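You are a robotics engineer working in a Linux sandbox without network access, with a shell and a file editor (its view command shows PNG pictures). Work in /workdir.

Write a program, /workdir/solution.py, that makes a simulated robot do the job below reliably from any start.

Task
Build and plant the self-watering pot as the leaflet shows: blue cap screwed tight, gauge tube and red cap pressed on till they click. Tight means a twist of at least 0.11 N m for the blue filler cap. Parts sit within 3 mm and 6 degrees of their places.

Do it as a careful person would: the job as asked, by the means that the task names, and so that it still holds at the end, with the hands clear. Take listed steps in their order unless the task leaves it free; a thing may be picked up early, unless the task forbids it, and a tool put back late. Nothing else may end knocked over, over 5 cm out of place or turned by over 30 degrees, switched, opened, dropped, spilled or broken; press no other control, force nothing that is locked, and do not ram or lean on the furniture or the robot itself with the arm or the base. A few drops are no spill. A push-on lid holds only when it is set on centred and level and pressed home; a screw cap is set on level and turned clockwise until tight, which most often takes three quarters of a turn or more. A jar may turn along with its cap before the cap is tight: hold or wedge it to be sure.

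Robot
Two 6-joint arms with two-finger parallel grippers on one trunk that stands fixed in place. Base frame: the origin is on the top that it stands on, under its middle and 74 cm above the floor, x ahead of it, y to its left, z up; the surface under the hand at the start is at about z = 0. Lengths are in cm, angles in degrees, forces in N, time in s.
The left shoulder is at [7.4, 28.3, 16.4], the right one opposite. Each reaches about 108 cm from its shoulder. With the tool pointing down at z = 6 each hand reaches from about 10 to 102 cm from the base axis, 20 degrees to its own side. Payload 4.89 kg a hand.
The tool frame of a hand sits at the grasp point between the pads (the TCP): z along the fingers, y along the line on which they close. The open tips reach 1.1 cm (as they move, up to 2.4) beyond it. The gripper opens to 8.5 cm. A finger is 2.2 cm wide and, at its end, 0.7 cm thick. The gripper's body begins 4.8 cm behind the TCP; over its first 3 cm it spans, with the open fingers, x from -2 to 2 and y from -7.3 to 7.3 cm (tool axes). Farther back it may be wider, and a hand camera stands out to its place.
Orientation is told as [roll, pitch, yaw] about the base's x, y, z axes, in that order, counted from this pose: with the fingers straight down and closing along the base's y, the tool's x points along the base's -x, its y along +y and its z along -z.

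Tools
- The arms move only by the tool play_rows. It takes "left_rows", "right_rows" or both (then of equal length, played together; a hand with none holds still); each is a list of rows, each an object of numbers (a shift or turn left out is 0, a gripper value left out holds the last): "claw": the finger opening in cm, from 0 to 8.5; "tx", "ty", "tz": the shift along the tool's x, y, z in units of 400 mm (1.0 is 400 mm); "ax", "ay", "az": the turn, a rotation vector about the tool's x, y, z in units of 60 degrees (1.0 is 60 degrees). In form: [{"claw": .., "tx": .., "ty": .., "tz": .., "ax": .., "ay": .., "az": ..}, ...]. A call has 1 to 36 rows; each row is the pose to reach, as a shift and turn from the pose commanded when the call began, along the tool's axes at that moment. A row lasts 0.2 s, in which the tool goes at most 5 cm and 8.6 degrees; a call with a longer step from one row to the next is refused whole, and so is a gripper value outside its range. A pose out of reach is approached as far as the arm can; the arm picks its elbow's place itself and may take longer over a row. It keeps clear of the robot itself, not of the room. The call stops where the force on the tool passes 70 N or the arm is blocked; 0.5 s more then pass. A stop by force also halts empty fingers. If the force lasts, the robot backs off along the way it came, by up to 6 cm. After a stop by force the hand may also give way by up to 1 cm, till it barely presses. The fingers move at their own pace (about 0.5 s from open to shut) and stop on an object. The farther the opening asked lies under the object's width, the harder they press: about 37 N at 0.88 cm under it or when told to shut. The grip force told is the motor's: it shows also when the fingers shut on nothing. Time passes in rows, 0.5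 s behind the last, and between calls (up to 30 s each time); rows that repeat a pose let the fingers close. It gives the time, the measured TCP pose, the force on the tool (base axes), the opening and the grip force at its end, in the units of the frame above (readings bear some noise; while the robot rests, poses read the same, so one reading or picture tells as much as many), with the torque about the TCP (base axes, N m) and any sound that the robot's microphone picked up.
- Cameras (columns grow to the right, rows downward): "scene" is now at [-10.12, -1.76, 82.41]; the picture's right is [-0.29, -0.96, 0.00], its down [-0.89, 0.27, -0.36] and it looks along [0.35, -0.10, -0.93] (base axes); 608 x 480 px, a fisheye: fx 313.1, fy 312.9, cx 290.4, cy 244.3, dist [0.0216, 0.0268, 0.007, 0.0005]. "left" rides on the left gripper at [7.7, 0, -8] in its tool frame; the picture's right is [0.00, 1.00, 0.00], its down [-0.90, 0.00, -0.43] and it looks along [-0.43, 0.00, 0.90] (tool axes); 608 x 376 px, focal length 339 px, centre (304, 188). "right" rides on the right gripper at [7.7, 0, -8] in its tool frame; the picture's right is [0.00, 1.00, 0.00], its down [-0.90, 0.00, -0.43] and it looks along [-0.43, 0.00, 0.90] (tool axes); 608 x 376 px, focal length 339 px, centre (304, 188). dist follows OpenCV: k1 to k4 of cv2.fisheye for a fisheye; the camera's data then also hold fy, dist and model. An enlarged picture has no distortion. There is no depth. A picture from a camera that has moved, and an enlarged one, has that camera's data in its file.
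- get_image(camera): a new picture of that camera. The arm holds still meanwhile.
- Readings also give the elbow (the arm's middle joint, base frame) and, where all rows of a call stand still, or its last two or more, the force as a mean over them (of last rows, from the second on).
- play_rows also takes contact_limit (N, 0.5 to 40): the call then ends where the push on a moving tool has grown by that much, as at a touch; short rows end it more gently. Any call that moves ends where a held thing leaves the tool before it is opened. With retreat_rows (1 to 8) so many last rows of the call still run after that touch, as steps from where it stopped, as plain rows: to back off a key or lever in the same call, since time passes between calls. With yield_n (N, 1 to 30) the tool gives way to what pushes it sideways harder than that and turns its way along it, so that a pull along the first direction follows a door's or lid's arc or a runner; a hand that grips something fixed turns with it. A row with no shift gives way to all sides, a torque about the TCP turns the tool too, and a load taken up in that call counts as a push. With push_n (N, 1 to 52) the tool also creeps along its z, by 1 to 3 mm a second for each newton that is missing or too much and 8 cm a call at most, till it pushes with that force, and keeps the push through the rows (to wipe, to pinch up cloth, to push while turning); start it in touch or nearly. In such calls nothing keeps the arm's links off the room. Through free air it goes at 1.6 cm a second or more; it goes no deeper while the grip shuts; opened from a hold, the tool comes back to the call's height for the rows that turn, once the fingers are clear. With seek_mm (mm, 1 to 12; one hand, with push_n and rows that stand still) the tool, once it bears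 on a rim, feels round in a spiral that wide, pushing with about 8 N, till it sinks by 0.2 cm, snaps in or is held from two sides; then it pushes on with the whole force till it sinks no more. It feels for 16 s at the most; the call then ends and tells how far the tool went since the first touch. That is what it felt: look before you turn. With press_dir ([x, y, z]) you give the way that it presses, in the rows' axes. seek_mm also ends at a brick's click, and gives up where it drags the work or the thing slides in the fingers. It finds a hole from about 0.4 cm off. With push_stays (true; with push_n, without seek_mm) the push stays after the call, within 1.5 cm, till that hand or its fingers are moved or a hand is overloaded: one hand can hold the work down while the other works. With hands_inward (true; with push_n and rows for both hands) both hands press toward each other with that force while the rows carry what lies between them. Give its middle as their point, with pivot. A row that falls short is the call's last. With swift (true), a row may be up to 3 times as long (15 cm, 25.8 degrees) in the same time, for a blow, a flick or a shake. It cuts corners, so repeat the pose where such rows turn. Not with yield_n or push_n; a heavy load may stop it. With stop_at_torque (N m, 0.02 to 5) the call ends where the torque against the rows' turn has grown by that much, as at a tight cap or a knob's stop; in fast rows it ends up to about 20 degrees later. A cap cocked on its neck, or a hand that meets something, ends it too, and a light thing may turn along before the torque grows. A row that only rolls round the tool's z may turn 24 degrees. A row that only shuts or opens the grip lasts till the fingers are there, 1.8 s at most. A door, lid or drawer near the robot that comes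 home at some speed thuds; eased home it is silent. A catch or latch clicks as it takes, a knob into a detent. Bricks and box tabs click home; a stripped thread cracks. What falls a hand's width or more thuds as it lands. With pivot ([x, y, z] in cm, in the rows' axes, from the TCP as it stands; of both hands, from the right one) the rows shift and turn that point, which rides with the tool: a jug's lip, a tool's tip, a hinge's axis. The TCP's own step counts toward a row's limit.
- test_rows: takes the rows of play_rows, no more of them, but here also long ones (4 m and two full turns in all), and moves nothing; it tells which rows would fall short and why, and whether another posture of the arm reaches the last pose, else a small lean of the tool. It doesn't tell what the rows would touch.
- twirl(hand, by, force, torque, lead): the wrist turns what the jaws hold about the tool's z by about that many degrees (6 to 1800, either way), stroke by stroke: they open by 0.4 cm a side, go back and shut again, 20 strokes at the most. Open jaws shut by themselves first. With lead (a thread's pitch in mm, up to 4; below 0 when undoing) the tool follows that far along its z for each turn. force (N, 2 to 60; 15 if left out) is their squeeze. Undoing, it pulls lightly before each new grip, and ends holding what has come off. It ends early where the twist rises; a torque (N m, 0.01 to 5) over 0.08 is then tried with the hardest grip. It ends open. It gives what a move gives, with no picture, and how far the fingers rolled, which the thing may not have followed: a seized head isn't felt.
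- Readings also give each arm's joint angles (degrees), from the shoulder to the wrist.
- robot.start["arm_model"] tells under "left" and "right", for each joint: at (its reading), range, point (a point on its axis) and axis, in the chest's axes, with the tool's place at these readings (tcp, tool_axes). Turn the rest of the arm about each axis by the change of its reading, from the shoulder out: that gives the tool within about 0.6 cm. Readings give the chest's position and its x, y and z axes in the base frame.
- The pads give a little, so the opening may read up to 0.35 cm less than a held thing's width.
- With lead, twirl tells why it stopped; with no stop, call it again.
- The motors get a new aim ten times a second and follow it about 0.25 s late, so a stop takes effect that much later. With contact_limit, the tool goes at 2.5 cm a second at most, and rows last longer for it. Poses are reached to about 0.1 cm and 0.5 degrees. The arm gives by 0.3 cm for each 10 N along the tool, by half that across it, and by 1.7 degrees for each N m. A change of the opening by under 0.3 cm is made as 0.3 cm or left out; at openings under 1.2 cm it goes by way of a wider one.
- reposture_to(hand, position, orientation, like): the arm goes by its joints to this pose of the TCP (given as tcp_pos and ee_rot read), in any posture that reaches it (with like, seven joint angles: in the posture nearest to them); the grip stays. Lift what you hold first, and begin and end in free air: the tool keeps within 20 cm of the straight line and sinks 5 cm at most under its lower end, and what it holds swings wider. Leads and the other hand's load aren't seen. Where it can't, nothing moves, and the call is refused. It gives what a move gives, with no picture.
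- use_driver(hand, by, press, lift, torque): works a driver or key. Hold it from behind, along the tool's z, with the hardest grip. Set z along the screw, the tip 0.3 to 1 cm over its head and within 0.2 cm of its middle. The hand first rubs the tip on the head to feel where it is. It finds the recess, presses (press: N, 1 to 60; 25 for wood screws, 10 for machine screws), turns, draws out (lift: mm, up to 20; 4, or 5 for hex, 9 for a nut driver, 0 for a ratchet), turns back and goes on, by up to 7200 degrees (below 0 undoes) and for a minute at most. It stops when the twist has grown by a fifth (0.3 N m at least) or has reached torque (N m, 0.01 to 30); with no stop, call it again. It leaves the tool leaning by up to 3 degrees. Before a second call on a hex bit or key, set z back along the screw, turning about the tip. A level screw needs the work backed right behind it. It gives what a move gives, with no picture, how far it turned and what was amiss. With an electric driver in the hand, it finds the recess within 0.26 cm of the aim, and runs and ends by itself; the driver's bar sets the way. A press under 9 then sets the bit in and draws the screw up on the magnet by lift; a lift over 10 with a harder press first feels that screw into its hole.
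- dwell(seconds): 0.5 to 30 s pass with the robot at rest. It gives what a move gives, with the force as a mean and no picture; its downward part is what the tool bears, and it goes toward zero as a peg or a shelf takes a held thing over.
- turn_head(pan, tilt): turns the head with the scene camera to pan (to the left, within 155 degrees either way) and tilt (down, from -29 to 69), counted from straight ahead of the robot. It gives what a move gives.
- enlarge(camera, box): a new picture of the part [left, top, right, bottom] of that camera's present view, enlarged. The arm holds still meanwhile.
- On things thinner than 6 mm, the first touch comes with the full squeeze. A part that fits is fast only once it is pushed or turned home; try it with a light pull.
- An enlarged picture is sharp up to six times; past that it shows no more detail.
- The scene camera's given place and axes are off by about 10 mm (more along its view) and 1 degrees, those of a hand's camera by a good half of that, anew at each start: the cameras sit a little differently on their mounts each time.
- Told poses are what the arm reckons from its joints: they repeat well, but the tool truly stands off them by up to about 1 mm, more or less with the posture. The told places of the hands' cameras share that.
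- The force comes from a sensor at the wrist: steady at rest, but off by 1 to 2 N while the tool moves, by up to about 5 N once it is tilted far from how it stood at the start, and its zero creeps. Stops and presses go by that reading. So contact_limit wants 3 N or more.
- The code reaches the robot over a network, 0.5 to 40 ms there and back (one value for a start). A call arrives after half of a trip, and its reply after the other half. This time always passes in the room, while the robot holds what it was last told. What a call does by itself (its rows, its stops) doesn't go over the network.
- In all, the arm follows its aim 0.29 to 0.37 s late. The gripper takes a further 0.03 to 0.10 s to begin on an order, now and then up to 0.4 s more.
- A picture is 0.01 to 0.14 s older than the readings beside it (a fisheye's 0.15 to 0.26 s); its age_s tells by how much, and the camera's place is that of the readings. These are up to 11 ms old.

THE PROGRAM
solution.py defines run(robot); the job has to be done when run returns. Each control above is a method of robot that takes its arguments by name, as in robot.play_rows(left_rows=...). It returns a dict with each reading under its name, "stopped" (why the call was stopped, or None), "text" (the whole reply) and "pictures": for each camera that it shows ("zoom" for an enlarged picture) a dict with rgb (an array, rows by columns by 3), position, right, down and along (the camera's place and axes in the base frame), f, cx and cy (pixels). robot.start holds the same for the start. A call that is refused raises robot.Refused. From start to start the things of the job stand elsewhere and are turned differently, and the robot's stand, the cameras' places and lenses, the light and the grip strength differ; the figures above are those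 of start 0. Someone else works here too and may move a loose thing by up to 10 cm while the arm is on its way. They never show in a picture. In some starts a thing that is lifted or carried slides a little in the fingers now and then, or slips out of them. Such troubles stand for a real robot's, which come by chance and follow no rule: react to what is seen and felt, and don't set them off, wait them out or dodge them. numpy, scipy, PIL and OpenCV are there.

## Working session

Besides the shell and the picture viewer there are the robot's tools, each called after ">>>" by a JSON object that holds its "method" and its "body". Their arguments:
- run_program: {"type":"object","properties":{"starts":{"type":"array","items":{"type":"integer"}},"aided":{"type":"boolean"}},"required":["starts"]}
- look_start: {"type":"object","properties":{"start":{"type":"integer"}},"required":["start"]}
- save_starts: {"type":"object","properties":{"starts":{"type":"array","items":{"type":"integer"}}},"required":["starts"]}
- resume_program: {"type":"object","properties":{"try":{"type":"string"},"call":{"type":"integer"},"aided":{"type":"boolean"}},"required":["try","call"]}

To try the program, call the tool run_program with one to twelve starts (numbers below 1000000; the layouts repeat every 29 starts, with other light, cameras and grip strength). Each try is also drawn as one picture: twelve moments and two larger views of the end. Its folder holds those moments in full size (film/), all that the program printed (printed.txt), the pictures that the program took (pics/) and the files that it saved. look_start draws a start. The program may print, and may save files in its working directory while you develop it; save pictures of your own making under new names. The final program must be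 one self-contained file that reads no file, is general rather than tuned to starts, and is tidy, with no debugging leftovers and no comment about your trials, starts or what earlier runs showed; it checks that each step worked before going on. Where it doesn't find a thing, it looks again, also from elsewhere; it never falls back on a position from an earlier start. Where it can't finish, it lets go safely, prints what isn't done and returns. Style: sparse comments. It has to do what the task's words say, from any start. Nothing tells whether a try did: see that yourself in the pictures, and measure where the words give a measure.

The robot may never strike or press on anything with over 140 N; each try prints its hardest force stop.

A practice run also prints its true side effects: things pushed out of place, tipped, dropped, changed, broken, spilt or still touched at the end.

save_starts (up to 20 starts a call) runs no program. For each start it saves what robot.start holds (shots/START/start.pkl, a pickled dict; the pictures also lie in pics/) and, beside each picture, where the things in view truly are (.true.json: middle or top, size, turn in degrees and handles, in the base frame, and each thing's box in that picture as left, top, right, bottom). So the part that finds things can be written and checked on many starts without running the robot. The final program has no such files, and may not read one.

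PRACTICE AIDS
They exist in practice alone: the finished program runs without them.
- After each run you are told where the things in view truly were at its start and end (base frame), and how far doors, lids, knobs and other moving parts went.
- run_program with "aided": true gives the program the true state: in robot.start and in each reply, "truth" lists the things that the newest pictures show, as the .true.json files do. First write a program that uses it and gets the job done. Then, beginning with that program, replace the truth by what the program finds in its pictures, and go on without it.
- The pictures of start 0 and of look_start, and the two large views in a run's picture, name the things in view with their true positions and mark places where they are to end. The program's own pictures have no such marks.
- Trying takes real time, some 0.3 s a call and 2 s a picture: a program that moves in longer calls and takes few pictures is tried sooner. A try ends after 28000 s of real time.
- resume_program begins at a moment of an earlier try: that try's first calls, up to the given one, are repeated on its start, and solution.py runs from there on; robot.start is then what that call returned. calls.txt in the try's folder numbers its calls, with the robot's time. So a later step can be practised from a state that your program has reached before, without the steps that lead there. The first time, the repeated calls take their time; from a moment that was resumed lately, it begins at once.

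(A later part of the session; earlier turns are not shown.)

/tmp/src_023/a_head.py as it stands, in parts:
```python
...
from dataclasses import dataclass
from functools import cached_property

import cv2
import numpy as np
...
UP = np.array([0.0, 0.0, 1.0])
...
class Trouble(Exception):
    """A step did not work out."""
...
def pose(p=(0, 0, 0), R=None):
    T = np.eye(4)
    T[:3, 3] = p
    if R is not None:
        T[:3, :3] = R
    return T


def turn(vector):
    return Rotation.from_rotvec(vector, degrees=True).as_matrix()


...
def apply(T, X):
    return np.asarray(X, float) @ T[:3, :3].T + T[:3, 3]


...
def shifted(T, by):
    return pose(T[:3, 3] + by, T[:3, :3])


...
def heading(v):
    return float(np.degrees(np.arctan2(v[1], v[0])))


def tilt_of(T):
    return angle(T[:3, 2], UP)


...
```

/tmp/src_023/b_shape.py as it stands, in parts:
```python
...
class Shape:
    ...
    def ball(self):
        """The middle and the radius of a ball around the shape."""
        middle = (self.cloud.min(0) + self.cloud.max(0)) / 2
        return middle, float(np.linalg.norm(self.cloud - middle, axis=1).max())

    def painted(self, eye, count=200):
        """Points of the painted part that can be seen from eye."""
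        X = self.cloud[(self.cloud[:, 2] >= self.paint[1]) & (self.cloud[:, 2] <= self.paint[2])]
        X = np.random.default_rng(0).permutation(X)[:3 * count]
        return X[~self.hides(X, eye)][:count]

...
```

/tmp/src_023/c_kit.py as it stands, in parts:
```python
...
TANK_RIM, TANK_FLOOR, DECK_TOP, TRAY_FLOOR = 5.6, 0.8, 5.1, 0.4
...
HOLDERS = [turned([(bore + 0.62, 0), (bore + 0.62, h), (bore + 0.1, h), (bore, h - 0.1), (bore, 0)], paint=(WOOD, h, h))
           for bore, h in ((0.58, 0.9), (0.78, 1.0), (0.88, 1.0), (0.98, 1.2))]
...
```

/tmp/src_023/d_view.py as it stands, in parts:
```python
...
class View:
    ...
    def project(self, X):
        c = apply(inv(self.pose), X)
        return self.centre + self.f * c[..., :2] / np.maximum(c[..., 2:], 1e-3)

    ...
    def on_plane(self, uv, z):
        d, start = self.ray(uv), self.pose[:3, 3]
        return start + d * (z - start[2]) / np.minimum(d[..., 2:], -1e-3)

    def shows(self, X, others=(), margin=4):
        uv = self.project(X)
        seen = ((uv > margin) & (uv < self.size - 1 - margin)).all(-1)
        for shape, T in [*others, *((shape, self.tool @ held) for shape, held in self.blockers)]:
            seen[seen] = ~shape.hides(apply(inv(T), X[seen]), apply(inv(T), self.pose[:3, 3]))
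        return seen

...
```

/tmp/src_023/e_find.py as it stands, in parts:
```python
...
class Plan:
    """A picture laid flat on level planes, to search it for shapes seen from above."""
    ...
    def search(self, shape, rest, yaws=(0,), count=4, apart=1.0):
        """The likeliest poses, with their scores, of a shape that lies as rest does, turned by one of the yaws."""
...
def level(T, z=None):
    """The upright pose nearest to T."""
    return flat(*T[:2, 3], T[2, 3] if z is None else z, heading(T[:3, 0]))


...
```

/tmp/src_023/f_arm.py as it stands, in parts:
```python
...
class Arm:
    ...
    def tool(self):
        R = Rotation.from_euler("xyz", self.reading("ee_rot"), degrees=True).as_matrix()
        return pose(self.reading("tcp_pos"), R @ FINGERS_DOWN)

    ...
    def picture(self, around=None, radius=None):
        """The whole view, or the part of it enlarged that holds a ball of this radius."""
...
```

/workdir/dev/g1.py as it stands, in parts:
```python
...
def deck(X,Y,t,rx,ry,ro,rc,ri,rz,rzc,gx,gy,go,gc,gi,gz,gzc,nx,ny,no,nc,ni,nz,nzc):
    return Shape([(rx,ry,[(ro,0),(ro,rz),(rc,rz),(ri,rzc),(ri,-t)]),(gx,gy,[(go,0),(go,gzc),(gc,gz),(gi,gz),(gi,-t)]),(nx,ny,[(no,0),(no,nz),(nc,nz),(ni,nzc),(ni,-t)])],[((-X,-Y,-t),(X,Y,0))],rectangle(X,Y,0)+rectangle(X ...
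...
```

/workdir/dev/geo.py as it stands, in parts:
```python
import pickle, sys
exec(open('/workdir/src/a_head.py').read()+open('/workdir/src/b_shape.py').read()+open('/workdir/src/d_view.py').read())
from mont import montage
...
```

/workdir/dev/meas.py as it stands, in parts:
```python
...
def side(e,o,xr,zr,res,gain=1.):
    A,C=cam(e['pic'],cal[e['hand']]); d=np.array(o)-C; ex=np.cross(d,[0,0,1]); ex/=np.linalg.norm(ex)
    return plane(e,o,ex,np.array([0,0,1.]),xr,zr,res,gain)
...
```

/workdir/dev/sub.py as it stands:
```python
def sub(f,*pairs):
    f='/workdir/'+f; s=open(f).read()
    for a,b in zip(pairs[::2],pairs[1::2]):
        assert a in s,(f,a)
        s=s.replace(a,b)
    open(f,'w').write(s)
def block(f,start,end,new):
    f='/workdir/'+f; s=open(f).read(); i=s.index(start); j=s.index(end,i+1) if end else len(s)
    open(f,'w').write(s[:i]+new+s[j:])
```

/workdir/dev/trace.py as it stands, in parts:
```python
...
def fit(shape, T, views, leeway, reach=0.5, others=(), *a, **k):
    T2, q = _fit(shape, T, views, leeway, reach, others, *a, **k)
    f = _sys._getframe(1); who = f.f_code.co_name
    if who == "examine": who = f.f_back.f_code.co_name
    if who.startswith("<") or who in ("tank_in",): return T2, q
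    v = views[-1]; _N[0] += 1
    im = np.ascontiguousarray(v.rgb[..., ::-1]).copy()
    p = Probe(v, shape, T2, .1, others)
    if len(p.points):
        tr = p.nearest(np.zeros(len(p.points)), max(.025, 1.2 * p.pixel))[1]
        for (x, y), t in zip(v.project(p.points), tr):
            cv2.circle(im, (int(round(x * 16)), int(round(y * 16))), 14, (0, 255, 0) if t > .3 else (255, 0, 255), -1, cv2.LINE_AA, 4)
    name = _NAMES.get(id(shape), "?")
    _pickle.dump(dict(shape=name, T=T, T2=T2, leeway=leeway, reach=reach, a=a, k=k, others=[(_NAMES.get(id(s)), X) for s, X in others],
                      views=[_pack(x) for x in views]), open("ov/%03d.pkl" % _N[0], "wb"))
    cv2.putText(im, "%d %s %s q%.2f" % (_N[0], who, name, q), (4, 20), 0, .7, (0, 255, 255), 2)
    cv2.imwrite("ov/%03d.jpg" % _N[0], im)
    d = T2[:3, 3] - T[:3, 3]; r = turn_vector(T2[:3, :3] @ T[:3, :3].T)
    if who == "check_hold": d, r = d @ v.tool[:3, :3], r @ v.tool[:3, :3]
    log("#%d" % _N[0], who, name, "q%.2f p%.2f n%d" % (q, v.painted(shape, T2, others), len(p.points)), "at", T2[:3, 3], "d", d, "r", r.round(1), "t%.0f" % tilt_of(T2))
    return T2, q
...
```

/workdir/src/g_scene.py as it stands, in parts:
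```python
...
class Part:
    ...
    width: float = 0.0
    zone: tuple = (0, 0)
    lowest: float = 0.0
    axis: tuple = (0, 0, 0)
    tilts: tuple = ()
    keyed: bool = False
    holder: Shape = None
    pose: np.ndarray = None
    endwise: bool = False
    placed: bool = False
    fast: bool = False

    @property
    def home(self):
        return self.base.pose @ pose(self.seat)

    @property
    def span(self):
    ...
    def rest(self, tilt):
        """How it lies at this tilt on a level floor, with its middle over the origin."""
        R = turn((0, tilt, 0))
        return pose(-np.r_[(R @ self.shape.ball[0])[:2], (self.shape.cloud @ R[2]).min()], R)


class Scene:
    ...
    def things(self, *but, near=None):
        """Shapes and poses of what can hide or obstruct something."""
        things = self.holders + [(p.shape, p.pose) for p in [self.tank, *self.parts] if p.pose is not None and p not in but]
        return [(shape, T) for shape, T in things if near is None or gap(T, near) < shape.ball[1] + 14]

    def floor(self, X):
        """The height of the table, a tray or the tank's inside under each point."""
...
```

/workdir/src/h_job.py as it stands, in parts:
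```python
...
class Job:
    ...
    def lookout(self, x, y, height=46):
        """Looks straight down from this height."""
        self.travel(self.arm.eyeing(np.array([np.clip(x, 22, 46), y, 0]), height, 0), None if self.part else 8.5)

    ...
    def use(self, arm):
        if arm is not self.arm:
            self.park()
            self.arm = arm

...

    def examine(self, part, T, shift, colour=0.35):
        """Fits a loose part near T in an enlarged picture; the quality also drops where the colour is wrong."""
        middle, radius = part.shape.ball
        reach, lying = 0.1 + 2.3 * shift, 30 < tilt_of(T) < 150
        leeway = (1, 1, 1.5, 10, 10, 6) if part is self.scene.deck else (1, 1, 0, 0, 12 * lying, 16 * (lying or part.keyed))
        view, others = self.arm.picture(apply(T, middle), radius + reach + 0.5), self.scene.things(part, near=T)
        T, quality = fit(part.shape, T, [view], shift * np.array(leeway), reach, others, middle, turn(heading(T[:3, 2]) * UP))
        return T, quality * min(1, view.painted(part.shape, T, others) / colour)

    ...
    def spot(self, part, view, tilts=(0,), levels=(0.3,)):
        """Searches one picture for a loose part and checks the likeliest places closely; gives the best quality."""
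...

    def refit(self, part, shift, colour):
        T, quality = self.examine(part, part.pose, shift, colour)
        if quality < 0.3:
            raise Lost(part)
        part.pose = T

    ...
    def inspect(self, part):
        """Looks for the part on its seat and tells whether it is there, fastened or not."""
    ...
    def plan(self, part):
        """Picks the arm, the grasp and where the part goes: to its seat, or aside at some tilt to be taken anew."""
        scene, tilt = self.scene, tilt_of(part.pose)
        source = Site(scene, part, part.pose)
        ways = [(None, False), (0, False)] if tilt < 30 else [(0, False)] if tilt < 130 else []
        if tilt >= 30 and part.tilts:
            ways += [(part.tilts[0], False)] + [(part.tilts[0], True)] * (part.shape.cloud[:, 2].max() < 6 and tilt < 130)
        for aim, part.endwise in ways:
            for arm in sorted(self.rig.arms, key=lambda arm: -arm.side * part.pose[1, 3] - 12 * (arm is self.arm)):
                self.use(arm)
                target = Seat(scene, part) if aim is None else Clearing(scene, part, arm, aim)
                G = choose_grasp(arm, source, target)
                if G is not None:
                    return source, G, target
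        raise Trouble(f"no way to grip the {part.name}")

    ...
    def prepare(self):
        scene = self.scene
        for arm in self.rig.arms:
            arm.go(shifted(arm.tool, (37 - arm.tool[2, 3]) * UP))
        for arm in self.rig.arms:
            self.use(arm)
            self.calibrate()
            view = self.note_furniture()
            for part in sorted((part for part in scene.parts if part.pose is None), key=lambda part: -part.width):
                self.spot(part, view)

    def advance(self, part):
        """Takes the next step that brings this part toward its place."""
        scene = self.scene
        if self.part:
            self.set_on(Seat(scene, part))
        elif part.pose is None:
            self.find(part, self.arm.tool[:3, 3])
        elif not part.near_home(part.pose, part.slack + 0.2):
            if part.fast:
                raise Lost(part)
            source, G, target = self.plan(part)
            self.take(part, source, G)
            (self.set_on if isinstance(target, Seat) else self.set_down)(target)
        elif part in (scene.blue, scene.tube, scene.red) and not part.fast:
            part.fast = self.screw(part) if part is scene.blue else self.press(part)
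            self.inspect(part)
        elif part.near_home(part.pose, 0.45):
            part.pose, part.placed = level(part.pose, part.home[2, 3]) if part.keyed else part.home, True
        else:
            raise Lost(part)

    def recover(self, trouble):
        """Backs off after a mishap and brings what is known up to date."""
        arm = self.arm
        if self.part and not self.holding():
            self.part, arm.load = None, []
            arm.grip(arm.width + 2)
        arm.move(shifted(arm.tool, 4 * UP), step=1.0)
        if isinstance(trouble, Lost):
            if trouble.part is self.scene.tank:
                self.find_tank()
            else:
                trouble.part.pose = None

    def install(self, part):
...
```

```bash
cd /workdir; python3 - <<'E'
exec(open('/workdir/dev/sub.py').read())
block('src/h_job.py','    def examine(self','    def refit(self','''    def close_up(self, part, T, shift):
        middle, radius = part.shape.ball
        return self.arm.picture(apply(T, middle), radius + 2.3 * shift + 0.6)

    def examine(self, part, T, views, shift, colour=0.35):
        """Fits a loose part near T; the quality also drops where the colour is wrong."""
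        lying, others = 30 < tilt_of(T) < 150, self.scene.things(part, near=T)
        if part is self.scene.deck or len(views) > 1:
            leeway = np.array([1, 1, 1.5, 10, 10, 6])
        else:
            leeway = np.array([1, 1, 0, 0, 12 * lying, 16 * (lying or part.keyed)])
        axes = turn(heading(T[:3, 2]) * UP)
        T, quality = fit(part.shape, T, views, shift * leeway, 0.1 + 2.3 * shift, others, part.shape.ball[0], axes)
        return T, quality * min(1, *(view.painted(part.shape, T, others) / colour for view in views))

    def guesses(self, part, view, tilts=(0,), levels=(0.3,)):
        """The likeliest poses of a part that lies at one of the tilts on a floor near one of the levels."""
        scene, propped = self.scene, 0.8 * (part is self.scene.deck)
        taken = [apply(T, (*centre, shape.ball[0][2])) for shape, T in scene.things(part)
                 if shape not in HOLDERS and not propped for centre, _ in shape.lathes]
        plan = Plan(view, 0.25 if propped else 0.2 if part.keyed else 0.125)
        for tilt, z in product(tilts, levels):
            yaws = range(0, 360, 6 if propped else 10) if part.keyed or tilt % 180 else [0]
            for score, T in plan.search(part.shape, shifted(part.rest(tilt), (z + propped) * UP), yaws, 5, 1.5):
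                middle = apply(T, part.shape.ball[0])
                rise = float(scene.floor(middle)) - z
                free = all(np.hypot(*(middle - X)[:2]) > 1.2 for X in taken)
                if score > 0.08 and free and (abs(rise) < 1 and middle[0] < scene.back or propped):
                    yield shifted(T, view.on_plane(view.project(middle), middle[2] + rise * (abs(rise) < 1)) - middle)

    def held_upright(self, part, view):
        """The poses that a part would have in the holders that fit it."""
        return [T for shape, T in self.scene.holders if shape is part.holder and view.shows(T[None, :3, 3])[0]]

    def survey(self, part, view):
        """Looks for a part that stands in its holder or on its own."""
        for favour, guesses in ((1.4, self.held_upright(part, view)), (1.0, self.guesses(part, view))):
            for T in guesses if part.certainty < 0.65 else ():
                T, quality = self.examine(part, T, [self.close_up(part, T, 0.27)], 0.27)
                if favour * quality > max(0.4, part.certainty):
                    part.pose, part.certainty = T, favour * quality
                if part.certainty >= 0.65:
                    return

    def sightings(self, part):
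        """The best places where the part seems to lie in the present view, each checked from a second side."""
        scene, view, found = self.scene, self.arm.picture(), []
        levels = (0.3, DECK_TOP) if scene.deck.placed or part is scene.deck else (0.3,)
        for T in [*self.held_upright(part, view), *self.guesses(part, view, (0, *part.tilts), levels)]:
            near = self.close_up(part, T, 0.27)
            T, quality = self.examine(part, T, [near], 0.27)
            if quality > 0.3:
                found.append((quality, T, near))
        for _, T, first in sorted(found, key=lambda sighting: -sighting[0])[:4]:
            x, y = T[:2, 3]
            self.lookout(x, y + np.copysign(11, y - first.pose[1, 3]), 32)
            T, quality = self.examine(part, T, [first, self.close_up(part, T, 0.4)], 0.4)
            yield (level(T) if tilt_of(T) < 8 and part is not scene.deck else T), quality

    def find(self, part):
        """Looks for a part on its seat and around the hand, and then all over the table."""
        x, y = self.arm.tool[:2, 3]
        self.lookout(x, y, 34)
        if np.hypot(*((x, y) - part.home[:2, 3])) < 10 and self.inspect(part):
            return
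        best = 0.4
        for x, y, height in ((x, y, 34), (x - 6, y + 9, 40), (x + 6, y - 9, 40), (34, 30, 46), (34, 0, 46), (34, -30, 46)):
            if y * self.arm.side < -15:
                self.use(next(arm for arm in self.rig.arms if arm is not self.arm))
            self.lookout(x, y, height)
            for T, quality in self.sightings(part):
                if quality > best:
                    best, part.pose = quality, T
                if best > 0.55:
                    return
        if part.pose is None:
            raise Trouble(f"the {part.name} was not found")

''')
sub('src/h_job.py',
'T, quality = self.examine(part, part.pose, shift, colour)','T, quality = self.examine(part, part.pose, [self.close_up(part, part.pose, shift)], shift, colour)',
'''            for part in sorted((part for part in scene.parts if part.pose is None), key=lambda part: -part.width):
                self.spot(part, view)''','''            for part in sorted(scene.parts, key=lambda part: -part.width):
                self.survey(part, view)''',
'self.find(part, self.arm.tool[:3, 3])','self.find(part)',
'''        raise Trouble(f"no way to grip the {part.name}")''','''        part.pose = None
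        raise Trouble(f"no way to grip the {part.name}")''')
sub('src/g_scene.py','''    endwise: bool = False
''','''    certainty: float = 0.0
    endwise: bool = False
''')
sub('src/a_head.py','from functools import cached_property\n','from functools import cached_property\nfrom itertools import product\n')
sub('dev/trace.py','if who == "examine": who = f.f_back.f_code.co_name','if who == "examine": who = f.f_back.f_code.co_name + str(len(views))')
E
dev/build.sh dev/trace.py dev/x1.py dev/x4.py; cat dev/xs.py dev/summ.py
```

```text
1631 solution.py
import sys,glob,re
for d in sorted(glob.glob('/workdir/runs/%s_start*'%sys.argv[1]), key=lambda s:int(s.split('start')[1])):
    L=open(d+'/log.txt').read().splitlines(); print('##',d.split('/')[-1]); on=False; last=None
    for l in L:
        w=l.split(); on=on or w[1] in('TOPPLED','DROPPED','PRINT')
        if not on: continue
        if w[1]=='grasp': o=' '.join(w[1:w.index('G')])
        elif w[1] in('FOUND','PRINT','DROPPED','rest','no'): o=re.sub(r'array|\s+',' ',' '.join(w[1:]))[:150]
        elif 'passed its limit' in l: o='FORCE STOP'
        else: continue
        if o!=last: print(' ',w[0],o)
        last=o
import sys,glob,re
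for d in sorted(glob.glob('/workdir/runs/%s_start*'%sys.argv[1]), key=lambda s:int(s.split('start')[1])):
    L=open(d+'/log.txt').read().splitlines()
    out=[]
    for l in L:
        w=l.split()
        if w[1]=='rest': out.append('%s:%s'%(w[2][:4],w[-1]))
        elif w[1]=='pressed': out.append('P'+w[-1])
        elif 'seek_mm' in l: out.append('SEEK')
        elif len(w)>3 and w[2]=='inspect': out.append('i'+w[4][1:]+'/'+re.search(r' d \[(.*?)\]',l).group(1).split()[2])
        elif w[1]=='PRINT': out.append('['+' '.join(w[2:])[:60]+']')
        elif 'left the tool' in l: out.append('DROP')
    print(d.split('/')[-1],' '.join(out))
```

>>> {"method": "run_program", "body": {"starts": [27011,28012,13002,13005,13008,10003,10014,11006,20015,21016], "aided": true}}

```text
start 27011: the program ran to its end; ended at 592 s after 364 calls; force stops 0; side effects: none; picture: runs/024_start27011/film.png
truly, at the start (base frame, cm): pot tank middle [31.8, 0.0, 2.8], turned 57.0 degrees; yellow float middle [28.0, 32.0, 4.2], turned -90.0 degrees; grey deck middle [44.4, 36.9, 2.2], turned -175.0 degrees; green strainer middle [23.1, -34.8, 2.1], turned -166.0 degrees; black inner pot middle [41.0, -21.0, 2.6], turned -90.0 degrees; baby alocasia middle [40.3, -31.0, 4.5], turned -90.0 degrees; blue filler cap middle [29.9, -43.2, 1.2], turned -113.0 degrees; clear gauge tube middle [28.0, 25.5, 2.9], turned -90.0 degrees; red gauge cap middle [34.3, -19.9, 1.1], turned 83.0 degrees; self-watering pot leaflet middle [60.9, 3.2, 13.3], turned -91.0 degrees; teal planter tray middle [35.0, -26.0, 0.8], turned -90.0 degrees; blue planter tray middle [35.0, 32.0, 0.8], turned -90.0 degrees
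truly, at the end (base frame, cm): pot tank middle [31.8, 0.0, 2.8], turned 57.0 degrees; clay wick middle [29.6, -3.3, 2.2], turned -168.0 degrees; yellow float middle [30.6, 3.2, 4.6], turned 171.0 degrees; grey deck middle [31.8, 0.0, 5.5], turned 57.0 degrees; black inner pot middle [29.7, -3.2, 5.3], turned -75.0 degrees; baby alocasia middle [40.3, -31.0, 4.5], turned -90.0 degrees; blue filler cap middle [36.4, 3.3, 6.4], turned 51.0 degrees; clear gauge tube middle [30.6, 3.2, 7.6], turned -122.0 degrees; red gauge cap middle [30.6, 3.2, 10.0], turned 70.0 degrees
inner pot: slipped
OK

start 28012: the program ran to its end; ended at 950 s after 511 calls; force stops 0; side effects: none; picture: runs/024_start28012/film.png
truly, at the start (base frame, cm): pot tank middle [31.0, 2.7, 2.8], turned -135.0 degrees; grey deck middle [43.0, 35.0, 2.1], turned -131.0 degrees; green strainer middle [33.7, -32.8, 2.1], turned 54.0 degrees; black inner pot middle [41.0, -21.0, 2.6], turned -90.0 degrees; baby alocasia middle [40.3, -31.0, 4.5], turned -90.0 degrees; blue filler cap middle [23.3, -43.7, 1.2], turned -86.0 degrees; red gauge cap middle [30.7, -21.7, 1.1], turned 85.0 degrees; self-watering pot leaflet middle [61.2, -0.6, 13.3], turned -91.0 degrees; teal planter tray middle [35.0, -26.0, 0.8], turned -90.0 degrees; blue planter tray middle [35.0, 32.0, 0.8], turned -90.0 degrees
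truly, at the end (base frame, cm): pot tank middle [31.0, 2.7, 2.8], turned -135.0 degrees; clay wick middle [33.9, 5.5, 2.2], turned -76.0 degrees; grey deck middle [31.1, 2.7, 5.5], turned -136.0 degrees; black inner pot middle [33.9, 5.5, 5.3], turned -60.0 degrees; baby alocasia middle [44.8, -6.1, 2.1], turned 130.0 degrees; blue filler cap middle [25.9, 0.6, 6.4], turned 66.0 degrees; clear gauge tube middle [31.6, -0.7, 7.6], turned -119.0 degrees; red gauge cap middle [31.6, -0.7, 10.0], turned 178.0 degrees
plant: slipped
plant: the plant was not found
plant: the plant was not found
plant: the plant was not found
FAILED the plant would not go on

start 13002: the program ran to its end; ended at 280 s after 188 calls; force stops 0; side effects: none; picture: runs/024_start13002/film.png
truly, at the start (base frame, cm): pot tank middle [35.5, -5.3, 2.8], turned -38.0 degrees; grey deck middle [39.2, 31.1, 2.0], turned 167.0 degrees; green strainer middle [28.2, -33.0, 2.1], turned 163.0 degrees; black inner pot middle [41.0, -26.0, 2.6], turned -90.0 degrees; baby alocasia middle [40.3, -36.0, 4.5], turned -90.0 degrees; blue filler cap middle [34.5, -26.4, 1.6], turned 104.0 degrees; clear gauge tube middle [28.0, 20.5, 2.9], turned -90.0 degrees; red gauge cap middle [23.5, -39.9, 1.1], turned -20.0 degrees; self-watering pot leaflet middle [60.7, -6.2, 13.3], turned -89.0 degrees; teal planter tray middle [35.0, -31.0, 0.8], turned -90.0 degrees; tube plug middle [54.3, -62.0, 0.7], turned 90.0 degrees; tube plug middle [54.3, -63.9, 0.7], turned 90.0 degrees; tube plug middle [54.3, -65.8, 0.7], turned 90.0 degrees; tube plug middle [54.3, -67.7, 0.7], turned 90.0 degrees; tube plug middle [54.3, -69.6, 0.7], turned 90.0 degrees; blue planter tray middle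 [35.0, 27.0, 0.8], turned -90.0 degrees
truly, at the end (base frame, cm): pot tank middle [35.5, -5.3, 2.8], turned -38.0 degrees; clay wick middle [32.4, -2.9, 2.2], turned -158.0 degrees; grey deck middle [35.5, -5.3, 5.5], turned -38.0 degrees; green strainer middle [30.1, -33.1, 1.4], turned 125.0 degrees; black inner pot middle [41.0, -26.0, 2.6], turned -90.0 degrees; baby alocasia middle [40.3, -36.0, 4.5], turned -90.0 degrees; blue filler cap middle [34.5, -26.4, 1.6], turned 104.0 degrees; clear gauge tube middle [28.0, 20.5, 2.9], turned -90.0 degrees; red gauge cap middle [23.5, -39.9, 1.1], turned -20.0 degrees
FAILED the right hand did not get there (out of reach)

start 13005: the program ran to its end; ended at 410 s after 275 calls; force stops 0; side effects: none; picture: runs/024_start13005/film.png
truly, at the start (base frame, cm): pot tank middle [38.1, 6.7, 2.8], turned 61.0 degrees; grey deck middle [50.0, 35.3, 2.2], turned -1.0 degrees; green strainer middle [24.6, -9.8, 1.7], turned -41.0 degrees; black inner pot middle [41.0, -21.0, 2.6], turned -90.0 degrees; baby alocasia middle [40.3, -31.0, 4.5], turned -90.0 degrees; blue filler cap middle [34.2, -23.9, 1.6], turned 161.0 degrees; red gauge cap middle [26.2, -16.4, 1.1], turned 33.0 degrees; self-watering pot leaflet middle [60.7, 1.5, 13.3], turned -90.0 degrees; blue planter tray middle [35.0, 32.0, 0.8], turned -90.0 degrees; teal planter tray middle [35.0, -26.0, 0.8], turned -90.0 degrees
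truly, at the end (base frame, cm): pot tank middle [38.1, 6.7, 2.8], turned 61.0 degrees; clay wick middle [36.2, 3.1, 2.2], turned -134.0 degrees; yellow float middle [36.7, 9.9, 4.6], turned 176.0 degrees; grey deck middle [38.2, 6.6, 5.5], turned 61.0 degrees; green strainer middle [42.5, 10.2, 5.6], turned 106.0 degrees; black inner pot middle [41.0, -21.0, 2.6], turned -90.0 degrees; baby alocasia middle [40.3, -31.0, 4.5], turned -90.0 degrees; blue filler cap middle [34.2, -23.9, 1.6], turned 161.0 degrees; clear gauge tube middle [28.0, 25.5, 2.9], turned -90.0 degrees; red gauge cap middle [26.2, -16.4, 1.1], turned 33.0 degrees
strainer: the strainer is not where it was
strainer: the strainer is not where it was
OK

start 13008: the program ran to its end; ended at 219 s after 152 calls; force stops 0; side effects: none; picture: runs/024_start13008/film.png
truly, at the start (base frame, cm): pot tank middle [29.8, 0.4, 2.8], turned 7.0 degrees; grey deck middle [47.5, 34.4, 2.2], turned -58.0 degrees; green strainer middle [34.3, -16.4, 2.1], turned 81.0 degrees; black inner pot middle [41.0, -21.0, 2.6], turned -90.0 degrees; baby alocasia middle [40.3, -31.0, 4.5], turned -90.0 degrees; blue filler cap middle [29.6, -44.8, 1.2], turned 14.0 degrees; clear gauge tube middle [28.0, 25.5, 2.9], turned -90.0 degrees; red gauge cap middle [26.3, -10.4, 0.7], turned 21.0 degrees; self-watering pot leaflet middle [60.5, 3.0, 13.3], turned -90.0 degrees; blue planter tray middle [35.0, 32.0, 0.8], turned -90.0 degrees; teal planter tray middle [35.0, -26.0, 0.8], turned -90.0 degrees
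truly, at the end (base frame, cm): pot tank middle [29.8, 0.4, 2.8], turned 7.0 degrees; clay wick middle [25.9, -0.2, 2.2], turned 173.0 degrees; grey deck middle [29.9, 0.4, 5.5], turned 8.0 degrees; green strainer middle [30.5, -20.8, 1.4], turned 123.0 degrees; black inner pot middle [41.0, -21.0, 2.6], turned -90.0 degrees; baby alocasia middle [40.3, -31.0, 4.5], turned -90.0 degrees; blue filler cap middle [29.6, -44.8, 1.2], turned 14.0 degrees; clear gauge tube middle [28.0, 25.5, 2.9], turned -90.0 degrees; red gauge cap middle [26.3, -10.4, 0.7], turned 21.0 degrees
FAILED the strainer is not where it was

start 10003: the program ran to its end; ended at 270 s after 167 calls; force stops 0; side effects: none; picture: runs/024_start10003/film.png
truly, at the start (base frame, cm): pot tank middle [31.0, 2.7, 2.8], turned -135.0 degrees; yellow float middle [28.0, 32.0, 4.2], turned -90.0 degrees; grey deck middle [43.0, 35.0, 2.1], turned -131.0 degrees; green strainer middle [33.7, -32.8, 2.1], turned 54.0 degrees; black inner pot middle [41.0, -21.0, 2.6], turned -90.0 degrees; baby alocasia middle [40.3, -31.0, 4.5], turned -90.0 degrees; clear gauge tube middle [28.0, 25.5, 2.9], turned -90.0 degrees; red gauge cap middle [30.7, -21.7, 1.1], turned 85.0 degrees; self-watering pot leaflet middle [61.2, -0.7, 13.3], turned -91.0 degrees; blue planter tray middle [35.0, 32.0, 0.8], turned -90.0 degrees; teal planter tray middle [35.0, -26.0, 0.8], turned -90.0 degrees
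truly, at the end (base frame, cm): pot tank middle [31.0, 2.7, 2.8], turned -135.0 degrees; clay wick middle [33.9, 5.4, 2.2], turned -69.0 degrees; yellow float middle [28.0, 32.0, 4.2], turned -90.0 degrees; grey deck middle [43.0, 35.0, 2.1], turned -131.0 degrees; green strainer middle [33.7, -32.8, 2.1], turned 54.0 degrees; black inner pot middle [41.0, -21.0, 2.6], turned -90.0 degrees; baby alocasia middle [40.3, -31.0, 4.5], turned -90.0 degrees; blue filler cap middle [23.3, -43.7, 1.2], turned -86.0 degrees; clear gauge tube middle [28.0, 25.5, 2.9], turned -90.0 degrees; red gauge cap middle [30.7, -21.7, 1.1], turned 85.0 degrees
wick: the wick is not where it was
OK

start 10014: the program ran to its end; ended at 202 s after 139 calls; force stops 0; side effects: none; picture: runs/024_start10014/film.png
truly, at the start (base frame, cm): pot tank middle [32.0, 4.2, 2.8], turned -130.0 degrees; grey deck middle [41.1, 36.7, 2.1], turned 159.0 degrees; green strainer middle [30.3, -17.9, 2.1], turned -143.0 degrees; black inner pot middle [41.0, -21.0, 2.6], turned -90.0 degrees; baby alocasia middle [40.3, -31.0, 4.5], turned -90.0 degrees; red gauge cap middle [33.1, -45.9, 0.7], turned 133.0 degrees; self-watering pot leaflet middle [60.5, 3.0, 13.3], turned -90.0 degrees; blue planter tray middle [35.0, 32.0, 0.8], turned -90.0 degrees; teal planter tray middle [35.0, -26.0, 0.8], turned -90.0 degrees
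truly, at the end (base frame, cm): pot tank middle [32.0, 4.2, 2.8], turned -130.0 degrees; clay wick middle [34.7, 7.3, 2.2], turned 62.0 degrees; grey deck middle [41.1, 36.7, 2.1], turned 159.0 degrees; green strainer middle [30.3, -17.9, 2.1], turned -143.0 degrees; black inner pot middle [41.0, -21.0, 2.6], turned -90.0 degrees; baby alocasia middle [40.3, -31.0, 4.5], turned -90.0 degrees; blue filler cap middle [24.1, -45.2, 1.2], turned -54.0 degrees; clear gauge tube middle [28.0, 25.5, 2.9], turned -90.0 degrees; red gauge cap middle [33.1, -45.9, 0.7], turned 133.0 degrees
wick: the wick is not where it was
OK

start 11006: the program crashed; ended at 160 s after 105 calls; force stops 0; side effects: none; picture: runs/024_start11006/film.png
truly, at the start (base frame, cm): pot tank middle [38.6, -1.4, 2.8], turned 120.0 degrees; grey deck middle [38.0, 23.0, 2.2], turned 107.0 degrees; green strainer middle [30.2, -16.1, 2.1], turned -80.0 degrees; black inner pot middle [41.0, -21.0, 2.6], turned -90.0 degrees; baby alocasia middle [40.3, -31.0, 4.5], turned -90.0 degrees; blue filler cap middle [25.8, -8.6, 1.2], turned 130.0 degrees; clear gauge tube middle [28.0, 25.5, 2.9], turned -90.0 degrees; red gauge cap middle [31.0, -30.9, 1.1], turned -108.0 degrees; self-watering pot leaflet middle [60.8, 0.6, 13.3], turned -90.0 degrees; blue planter tray middle [35.0, 32.0, 0.8], turned -90.0 degrees; teal planter tray middle [35.0, -26.0, 0.8], turned -90.0 degrees
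truly, at the end (base frame, cm): pot tank middle [38.6, -1.4, 2.8], turned 120.0 degrees; clay wick middle [40.7, -4.9, 2.2], turned -90.0 degrees; yellow float middle [36.4, 32.1, 1.2], turned -90.0 degrees; grey deck middle [38.0, 23.0, 2.2], turned 107.0 degrees; green strainer middle [30.2, -16.1, 2.1], turned -80.0 degrees; black inner pot middle [41.0, -21.0, 2.6], turned -90.0 degrees; baby alocasia middle [40.3, -31.0, 4.5], turned -90.0 degrees; blue filler cap middle [25.8, -8.6, 1.2], turned 130.0 degrees; clear gauge tube middle [28.0, 25.5, 2.9], turned -90.0 degrees; red gauge cap middle [31.0, -30.9, 1.1], turned -108.0 degrees; blue planter tray middle [35.0, 32.0, 0.8], turned -90.0 degrees; self-watering pot leaflet middle [60.8, 0.6, 13.3], turned -90.0 degrees; blue towel middle [26.9, 57.0, 2.0], its own corners [[25.0, 57.3, 0.1], [18.5, 52.8, 1.2], [35.0, 51.6, 1.5], [41.3, 53.4, 0.1]], 21% lying open
float: the float is not where it was
Traceback (most recent call last):
  File "solution.py", line 1628, in run
    job.install(part)
    ~~~~~~~~~~~^^^^^^
  File "solution.py", line 1583, in _i
    log("==", part.name); _install(self, part)
                          ~~~~~~~~^^^^^^^^^^^^
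  File "solution.py", line 1448, in install
    self.advance(part)
    ~~~~~~~~~~~~^^^^^^
  File "solution.py", line 1420, in advance
    source, G, target = self.plan(part)
                        ~~~~~~~~~^^^^^^
  File "solution.py", line 1568, in _pl
    return _fnd(self, part)
  File "solution.py", line 1221, in plan
    ways += [(part.tilts[0], False)] + [(part.tilts[0], True)] * (part.shape.cloud[:, 2].max() < 6 and tilt < 130)
                                       ~~~~~~~~~~~~~~~~~~~~~~~~^~~~~~~~~~~~~~~~~~~~~~~~~~~~~~~~~~~~~~~~~~~~~~~~~~~
TypeError: can't multiply sequence by non-int of type 'numpy.bool'

start 20015: the program ran to its end; ended at 163 s after 116 calls; force stops 0; side effects: none; picture: runs/024_start20015/film.png
truly, at the start (base frame, cm): pot tank middle [28.7, -0.1, 2.8], turned 73.0 degrees; yellow float middle [28.0, 32.0, 4.2], turned -90.0 degrees; grey deck middle [41.7, 34.2, 2.1], turned -170.0 degrees; green strainer middle [33.3, -16.4, 2.1], turned 65.0 degrees; black inner pot middle [41.0, -21.0, 2.6], turned -90.0 degrees; baby alocasia middle [40.3, -31.0, 4.5], turned -90.0 degrees; blue filler cap middle [24.7, -33.5, 1.6], turned -31.0 degrees; clear gauge tube middle [28.0, 25.5, 2.9], turned -90.0 degrees; red gauge cap middle [27.5, -39.8, 0.7], turned -168.0 degrees; self-watering pot leaflet middle [60.5, 3.0, 13.3], turned -90.0 degrees; teal planter tray middle [35.0, -26.0, 0.8], turned -90.0 degrees; blue planter tray middle [35.0, 32.0, 0.8], turned -90.0 degrees
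truly, at the end (base frame, cm): pot tank middle [28.7, -0.1, 2.8], turned 73.0 degrees; clay wick middle [27.5, -3.9, 2.2], turned -83.0 degrees; yellow float middle [28.0, 32.0, 4.2], turned -90.0 degrees; grey deck middle [41.7, 34.2, 2.1], turned -170.0 degrees; green strainer middle [33.3, -16.4, 2.1], turned 65.0 degrees; black inner pot middle [41.0, -21.0, 2.6], turned -90.0 degrees; baby alocasia middle [40.3, -31.0, 4.5], turned -90.0 degrees; blue filler cap middle [24.7, -33.5, 1.6], turned -31.0 degrees; clear gauge tube middle [28.0, 25.5, 2.9], turned -90.0 degrees; red gauge cap middle [27.5, -39.8, 0.7], turned -168.0 degrees
wick: slipped
OK

start 21016: the program ran to its end; ended at 196 s after 126 calls; force stops 0; side effects: none; picture: runs/024_start21016/film.png
truly, at the start (base frame, cm): pot tank middle [39.7, 0.2, 2.8], turned 131.0 degrees; grey deck middle [39.9, 29.0, 2.1], turned 41.0 degrees; green strainer middle [30.6, -32.9, 2.1], turned 98.0 degrees; black inner pot middle [40.3, -21.1, 2.6], turned -92.0 degrees; baby alocasia middle [39.2, -31.1, 4.5], turned -92.0 degrees; blue filler cap middle [26.9, -8.7, 1.2], turned 103.0 degrees; red gauge cap middle [26.2, -25.0, 1.1], turned 9.0 degrees; self-watering pot leaflet middle [60.5, 3.0, 13.3], turned -90.0 degrees; blue planter tray middle [35.0, 32.0, 0.8], turned -90.0 degrees; teal planter tray middle [34.1, -25.9, 0.8], turned -92.0 degrees
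truly, at the end (base frame, cm): pot tank middle [39.7, 0.2, 2.8], turned 131.0 degrees; clay wick middle [42.4, -2.8, 2.2], turned -172.0 degrees; yellow float middle [36.3, -0.2, 4.6], turned -120.0 degrees; grey deck middle [39.9, 29.0, 2.1], turned 41.0 degrees; green strainer middle [30.6, -32.9, 2.1], turned 98.0 degrees; black inner pot middle [40.3, -21.1, 2.6], turned -92.0 degrees; baby alocasia middle [39.2, -31.1, 4.5], turned -92.0 degrees; blue filler cap middle [26.9, -8.7, 1.2], turned 103.0 degrees; red gauge cap middle [26.2, -25.0, 1.1], turned 9.0 degrees
float: slipped
OK
```

```bash
cd /workdir; python3 dev/xs.py 024 | cut -c1-170; grep -h sightings runs/024_start13008/log.txt | cut -c1-140 | head -40
```

```text
## 024_start10003
  110.6 grasp wick left Seat 0>0 lean 8 yaw 30 twist 3 room 1.00
  115.4 PRINT wick: the wick is not where it was
  128.3 FOUND wick ( ([25.52, 33.8 , 0.92]), 91) TRUE [25.5, 33.8, 0.9] yaw -37.0 tilt 90 z [0.2, 1.6]
  128.3 no grasp left wick
  133.3 no grasp right wick
  135.9 no grasp left wick
  140.5 no grasp right wick
  146.2 grasp wick left Clearing 91>90 lean 15 yaw 144 twist 140 room 0.12
  184.1 grasp wick left Clearing 90>0 lean 34 yaw -105 twist -123 room 0.49
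  225.9 grasp wick left Seat 0>0 lean 0 yaw -15 twist -7 room 1.00
  259.8 rest wick 0.03
  263.6 PRINT OK
## 024_start10014
  108.2 grasp wick left Seat 0>0 lean 8 yaw -45 twist -62 room 1.00
  112.7 PRINT wick: the wick is not where it was
  124.9 FOUND wick ( ([30.15, 39.02, 0.88]), 89) TRUE [30.1, 39.1, 0.9] yaw -19.0 tilt 90 z [0.3, 1.5]
  124.9 grasp wick left Clearing 89>0 lean 41 yaw 71 twist 22 room 0.29
  160.2 grasp wick left Seat 0>0 lean 0 yaw -0 twist 5 room 1.00
  191.9 rest wick 0.02
  195.7 PRINT OK
## 024_start11006
  145.4 grasp float left Seat 0>0 lean 8 yaw 15 twist 5 room 1.00
  148.4 PRINT float: the float is not where it was
  159.6 FOUND float ( ([36.4 , 32.04, 1.2 ]), 90) TRUE [36.4, 32.1, 1.2] yaw -90.0 tilt 90 z [0.2, 2.1]
## 024_start13002
  268.9 PRINT FAILED the right hand did not get there (out of reach)
## 024_start13005
  236.4 grasp strainer right Seat 0>0 lean 0 yaw 45 twist 6 room 1.00
  239.3 PRINT strainer: the strainer is not where it was
  254.0 FOUND strainer ( ([22.21, -8.45, 0.95]), 81) TRUE [22.2, -8.5, 1.0] yaw -42.0 tilt 81 z [-0.4, 2.3]
  254.0 grasp strainer right Clearing 81>0 lean 17 yaw 48 twist 6 room 1.00
  259.9 PRINT strainer: the strainer is not where it was
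  275.5 FOUND strainer ( ([28.16, 1.35, 0.89]), 81) TRUE [28.2, 1.3, 1.0] yaw 17.0 tilt 81 z [-0.6, 2.5]
  275.5 no grasp right strainer
  281.8 no grasp left strainer
  285.8 no grasp right strainer
  289.5 grasp strainer left Clearing 81>83 lean 9 yaw -162 twist -119 room 0.38
  328.6 grasp strainer left Clearing 83>0 lean 43 yaw 105 twist 58 room 0.97
  364.9 grasp strainer left Seat 0>0 lean 0 yaw 14 twist 5 room 1.00
  400.5 rest strainer 0.01
  404.3 PRINT OK
## 024_start13008
  213.8 PRINT FAILED the strainer is not where it was
## 024_start20015
  108.3 DROPPED at [28.28 38.15 6.08]
  108.3 PRINT wick: slipped
  121.9 FOUND wick ( ([27.96, 37.91, 1.85]), 0) TRUE [28.0, 38.0, 1.8] yaw -96.0 tilt 0 z [0.4, 3.2]
  121.9 grasp wick left Seat 0>0 lean 8 yaw -45 twist -62 room 1.00
  152.4 rest wick 0.10
  156.4 PRINT OK
## 024_start21016
  146.8 DROPPED at [32.6 14.92 14.79]
  146.8 PRINT float: slipped
  159.1 FOUND float ( ([32.43, 14.91, 3.72]), 0) TRUE [32.4, 14.9, 3.8] yaw -125.0 tilt 0 z [0.0, 7.5]
  159.1 grasp float left Seat 0>0 lean 0 yaw -30 twist -5 room 1.00
  187.4 rest float 0.06
  191.3 PRINT OK
## 024_start27011
  523.7 DROPPED at [ 41.01 -21.04 10.29]
  523.7 PRINT inner pot: slipped
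  545.2 FOUND inner pot ( ([ 40.99, -21.09, 2.46]), 0) TRUE [40.9, -21.0, 2.6] yaw -86.0 tilt 0 z [0.4, 4.7]
  545.2 grasp inner pot right Seat 0>0 lean 0 yaw 15 twist 3 room 1.00
  581.6 rest inner pot -0.06
  585.4 PRINT OK
## 024_start28012
  592.1 DROPPED at [ 36.86 -12.32 18.45]
  592.1 PRINT plant: slipped
  704.2 FOUND plant None TRUE [44.8, -6.1, 2.1] yaw 130.0 tilt 86 z [-1.9, 6.2]
  704.2 PRINT plant: the plant was not found
  820.9 FOUND plant None TRUE [44.8, -6.1, 2.1] yaw 130.0 tilt 86 z [-1.9, 6.2]
  820.9 PRINT plant: the plant was not found
  933.5 FOUND plant None TRUE [44.8, -6.1, 2.1] yaw 130.0 tilt 86 z [-1.9, 6.2]
  933.5 PRINT plant: the plant was not found
  933.5 PRINT FAILED the plant would not go on
```

```bash
cd /workdir; tail -12 runs/024_start13008/log.txt | cut -c1-190; echo; tail -12 runs/024_start13002/log.txt | cut -c1-190; echo; sed -n '/254.0 FOUND/,/275.5 FOUND/p' runs/024_start13005/log.txt | cut -c1-150; ls runs/024_start13008
```

```text
 192.2 #79 track_mouth TANK q0.90 p1.00 n272 at [29.78  0.38  0.  ] d [ 0. -0.  0.] r [0. 0. 0.] t0
 193.7 #80 check_hold DECK q0.78 p0.68 n400 at [29.75  0.42  6.5 ] d [ 0.01  0.02 -0.  ] r [-0.   0.  -0.3] t0
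 193.7 #81 track_mouth TANK q0.89 p1.00 n293 at [29.78  0.36  0.  ] d [-0.   -0.01  0.  ] r [ 0.  0. -0.] t0
 197.7   l play_rows {'contact_limit': 4} tcp [25.93 -0.16  7.3 ] F [-0.4 -0.4 -0.4] M [ 0.09 -0.09  0.01] w 5.76 stopped in row 16 (left hand): the force on the tool changed by as much as w
 197.7 rest deck -0.02
 199.0   grip 6.60 -> 6.67 0.1 F [-0.3  0.1 -0.6]
 201.4 #82 track_assembly ? q0.92 p1.00 n437 at [29.81  0.4   0.  ] d [0.03 0.04 0.  ] r [0. 0. 0.] t0
 201.4 #83 inspect DECK q0.82 p0.70 n524 at [29.83  0.46  5.18] d [0.02 0.06 0.08] r [0.9 0.2 0.3] t1
 201.4 #84 inspect DECK q0.82 p0.70 n525 at [29.82  0.46  5.2 ] d [ 0.01  0.06 -0.7 ] r [1.  0.2 0.2] t1
 207.8 grasp strainer right Seat 0>0 lean 0 yaw 15 twist -6 room 1.00 G [0.   0.   4.98] 0.5s
 213.8 #85 refit1 STRAINER q0.02 p0.08 n210 at [ 34.36 -15.94   0.4 ] d [-0.03  0.49  0.  ] r [0. 0. 0.] t0
 213.8 PRINT FAILED the strainer is not where it was

 256.5 #87 refit1 STRAINER q0.84 p0.42 n211 at [ 28.19 -32.93   0.4 ] d [ 0. -0.  0.] r [0. 0. 0.] t0
 259.7   grip 0.96 -> 2.17 22.7 F [-0.7  0.2  0.5]
 262.0 #88 check_hold STRAINER q0.86 p0.41 n189 at [ 28.17 -32.9    2.17] d [-0.01  0.01  0.05] r [-0.1  0.2  0. ] t0
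 264.6   r play_rows {} tcp [ 27.88 -32.79   8.62] F [-0.5 -0.4 -0.9] M [ 0.07 -0.12  0.02] w 2.17  right hand out of reach, approached as far as the arm can: row 3 (row 3: the arm would mee
 265.4   r play_rows {} tcp [ 27.89 -32.79   8.62] F [-0.6 -0.2 -0.9] M [ 0.04 -0.12  0.01] w 2.17  right hand out of reach, approached as far as the arm can: row 1 (row 1: the arm would mee
 266.3   r play_rows {} tcp [ 27.89 -32.79   8.62] F [-0.4 -0.1 -1.1] M [ 0.04 -0.1   0.01] w 2.17  right hand out of reach, approached as far as the arm can: row 1 (row 1: the arm would mee
 267.2   r play_rows {} tcp [ 27.89 -32.79   8.62] F [-0.6 -0.1 -1. ] M [ 0.03 -0.13  0.01] w 2.17  right hand out of reach, approached as far as the arm can: row 1 (row 1: the arm would mee
 268.1   r play_rows {} tcp [ 27.89 -32.79   8.62] F [-0.5 -0.4 -0.7] M [ 0.07 -0.11  0.01] w 2.17  right hand out of reach, approached as far as the arm can: row 1 (row 1: the arm would mee
 268.9   r play_rows {} tcp [ 27.89 -32.79   8.62] F [-0.4 -0.1 -0.9] M [ 0.03 -0.1   0.01] w 2.17  right hand out of reach, approached as far as the arm can: row 1 (row 1: the arm would mee
 268.9 PRINT FAILED the right hand did not get there (out of reach)
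 270.4   r play_rows {'contact_limit': 4} tcp [ 27.9  -32.8    8.33] F [-0.2 -0.3 -0.2] M [ 0.05 -0.06  0.02] w 2.17  right hand out of reach, approached as far as the arm can: row 4 (row 4:
 271.9   grip 2.96 -> 2.94 0.1 F [-0.3 -0.2 -0.3]

 254.0 FOUND strainer (array([22.21, -8.45,  0.95]), 81) TRUE [22.2, -8.5, 1.0] yaw -42.0 tilt 81 z [-0.4, 2.3]
 254.0 grasp strainer right Clearing 81>0 lean 17 yaw 48 twist 6 room 1.00 G [-1.82  0.    3.64] 1.1s
 259.9 #88 refit1 STRAINER q0.01 p0.02 n215 at [23.31 -7.27  0.69] d [ 0.   -0.02  0.02] r [ 0.4 -0.4 -0.5] t81
 259.9 PRINT strainer: the strainer is not where it was
 267.1 #89 sightings1 STRAINER q0.28 p0.05 n184 at [ 27.84 -19.29   0.4 ] d [-0.12  0.73 -0.  ] r [0. 0. 0.] t0
 267.1 #90 sightings1 STRAINER q0.19 p0.35 n196 at [27.89  0.   -0.  ] d [-0.42  0.28  0.  ] r [0. 0. 0.] t0
 267.1 #91 sightings1 STRAINER q0.86 p0.53 n238 at [27.61  2.86  0.71] d [ 0.11 -0.04 -0.07] r [-2.2 -0.8 -1.4] t81
 267.1 #92 sightings1 STRAINER q0.16 p0.52 n183 at [30.04 -2.58  0.77] d [-0.1   0.13 -0.01] r [ 0.4  0.2 -0.9] t83
 267.1 #93 sightings1 STRAINER q0.16 p0.08 n253 at [28.52  0.2   3.3 ] d [-0.29 -0.03  0.  ] r [0. 0. 0.] t180
 275.5 #94 sightings2 STRAINER q0.75 p0.61 n224 at [27.65  2.89  0.62] d [ 0.04  0.03 -0.09] r [-0.1 -0.2 -0.3] t81
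 275.5 FOUND strainer (array([28.16,  1.35,  0.89]), 81) TRUE [28.2, 1.3, 1.0] yaw 17.0 tilt 81 z [-0.6, 2.5]
calls.txt
film
film.png
log.txt
ov
pics
printed.txt
solution.py
tests.txt
```

```bash
cd /workdir; sed -n '/DROPPED/,/FOUND/p' runs/024_start28012/log.txt | grep -E "sight|inspect" | awk '$5>"q0.30" || /sightings2/' | cut -c1-140 | head -40; grep -h sightings2 runs/024_start{10003,10014,11006,13005,20015,21016,27011}/log.txt | cut -c1-140
```

```text
 600.4 #153 sightings1 PLANT q0.34 p0.17 n308 at [34.25  3.6   5.1 ] d [-0.07  0.25  0.  ] r [ 0.   0.  -1.7] t0
 600.4 #154 sightings1 PLANT q0.51 p0.21 n274 at [42.08 -9.33  1.82] d [ 0.15 -0.38 -0.04] r [ 0.4 -0.4  4.8] t85
 600.4 #156 sightings1 PLANT q0.38 p0.23 n240 at [ 50.12 -16.36   1.63] d [-0.39 -0.09 -0.23] r [-3.2  0.6  6. ] t83
 610.4 #158 sightings2 PLANT q0.54 p0.47 n268 at [42.12 -9.31  1.65] d [ 0.04  0.03 -0.17] r [-0.2  0.9  0.2] t86
 613.1 #162 sightings1 PLANT q0.31 p0.45 n238 at [42.72 -5.53  1.31] d [-0.05 -0.04 -0.54] r [-7.2 -2.6  0.3] t78
 630.7 #164 sightings2 PLANT q0.20 p0.06 n292 at [43.18 -5.77  0.39] d [ 0.46 -0.24 -0.92] r [-0.5  0.1 -0.2] t78
 633.2 #165 sightings1 PLANT q0.39 p0.18 n241 at [34.66  3.41  5.1 ] d [-0.16  0.43  0.  ] r [ 0.   0.  -1.2] t0
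 633.2 #167 sightings1 PLANT q0.53 p0.24 n270 at [42.16 -9.35  1.8 ] d [ 0.25 -0.48 -0.06] r [ 0.5 -0.6  4.6] t85
 633.2 #169 sightings1 PLANT q0.34 p0.20 n244 at [ 44.24 -17.19   2.16] d [-0.09 -0.65 -0.09] r [ 0.3 -1.3  7.8] t85
 650.3 #171 sightings2 PLANT q0.52 p0.45 n269 at [42.12 -9.29  1.66] d [-0.04  0.06 -0.14] r [0.3 1.3 0.1] t86
 658.2 #172 sightings1 PLANT q0.33 p0.21 n303 at [33.81  7.2   5.1 ] d [-0.12 -0.15  0.  ] r [ 0.   0.  -2.4] t0
 676.9 #184 sightings1 PLANT q0.40 p0.16 n226 at [36.66  4.32  6.55] d [ 0.27  0.08 -0.41] r [2.8 5.  4.8] t80
 676.9 #185 sightings1 PLANT q0.37 p0.32 n229 at [32.76  0.68  6.64] d [ 0.46 -0.29 -0.31] r [ 3.8 -2.2  4.6] t82
 696.7 #186 sightings2 PLANT q0.25 p0.15 n249 at [33.66  0.77  6.34] d [ 0.89  0.1  -0.3 ] r [ 0.1 -1.   0. ] t81
 128.3 #51 sightings2 WICK q0.73 p0.64 n171 at [26.35 34.92  0.94] d [-0.01 -0.01  0.04] r [ 0.8 -0.6 -0.1] t91
 124.9 #52 sightings2 WICK q0.78 p0.65 n181 at [29.7  37.7   0.85] d [-0.01 -0.   -0.03] r [ 0.2 -0.1 -0.2] t89
 159.6 #55 sightings2 FLOAT q0.80 p0.52 n248 at [32.65 32.02  1.2 ] d [-0.01  0.    0.07] r [-0.   0.3 -0. ] t90
 254.0 #87 sightings2 STRAINER q0.71 p0.48 n207 at [23.31 -7.25  0.68] d [ 0.02 -0.01 -0.04] r [-0.1  0.1 -0.1] t81
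 275.5 #94 sightings2 STRAINER q0.75 p0.61 n224 at [27.65  2.89  0.62] d [ 0.04  0.03 -0.09] r [-0.1 -0.2 -0.3] t81
 121.9 #56 sightings2 WICK q0.76 p0.67 n153 at [27.96 37.91  0.45] d [ 0.02 -0.07  0.05] r [-1.4 -0.3 -0. ] t1
 159.1 #51 sightings2 FLOAT q0.85 p0.65 n272 at [32.43 14.91 -0.03] d [ 0.   -0.   -0.03] r [-0.  -0.2 -0. ] t0
 545.2 #143 sightings2 POT q0.88 p0.40 n347 at [ 40.99 -21.09   0.31] d [ 0.    0.   -0.09] r [ 0.  -0.1 -0. ] t0
```

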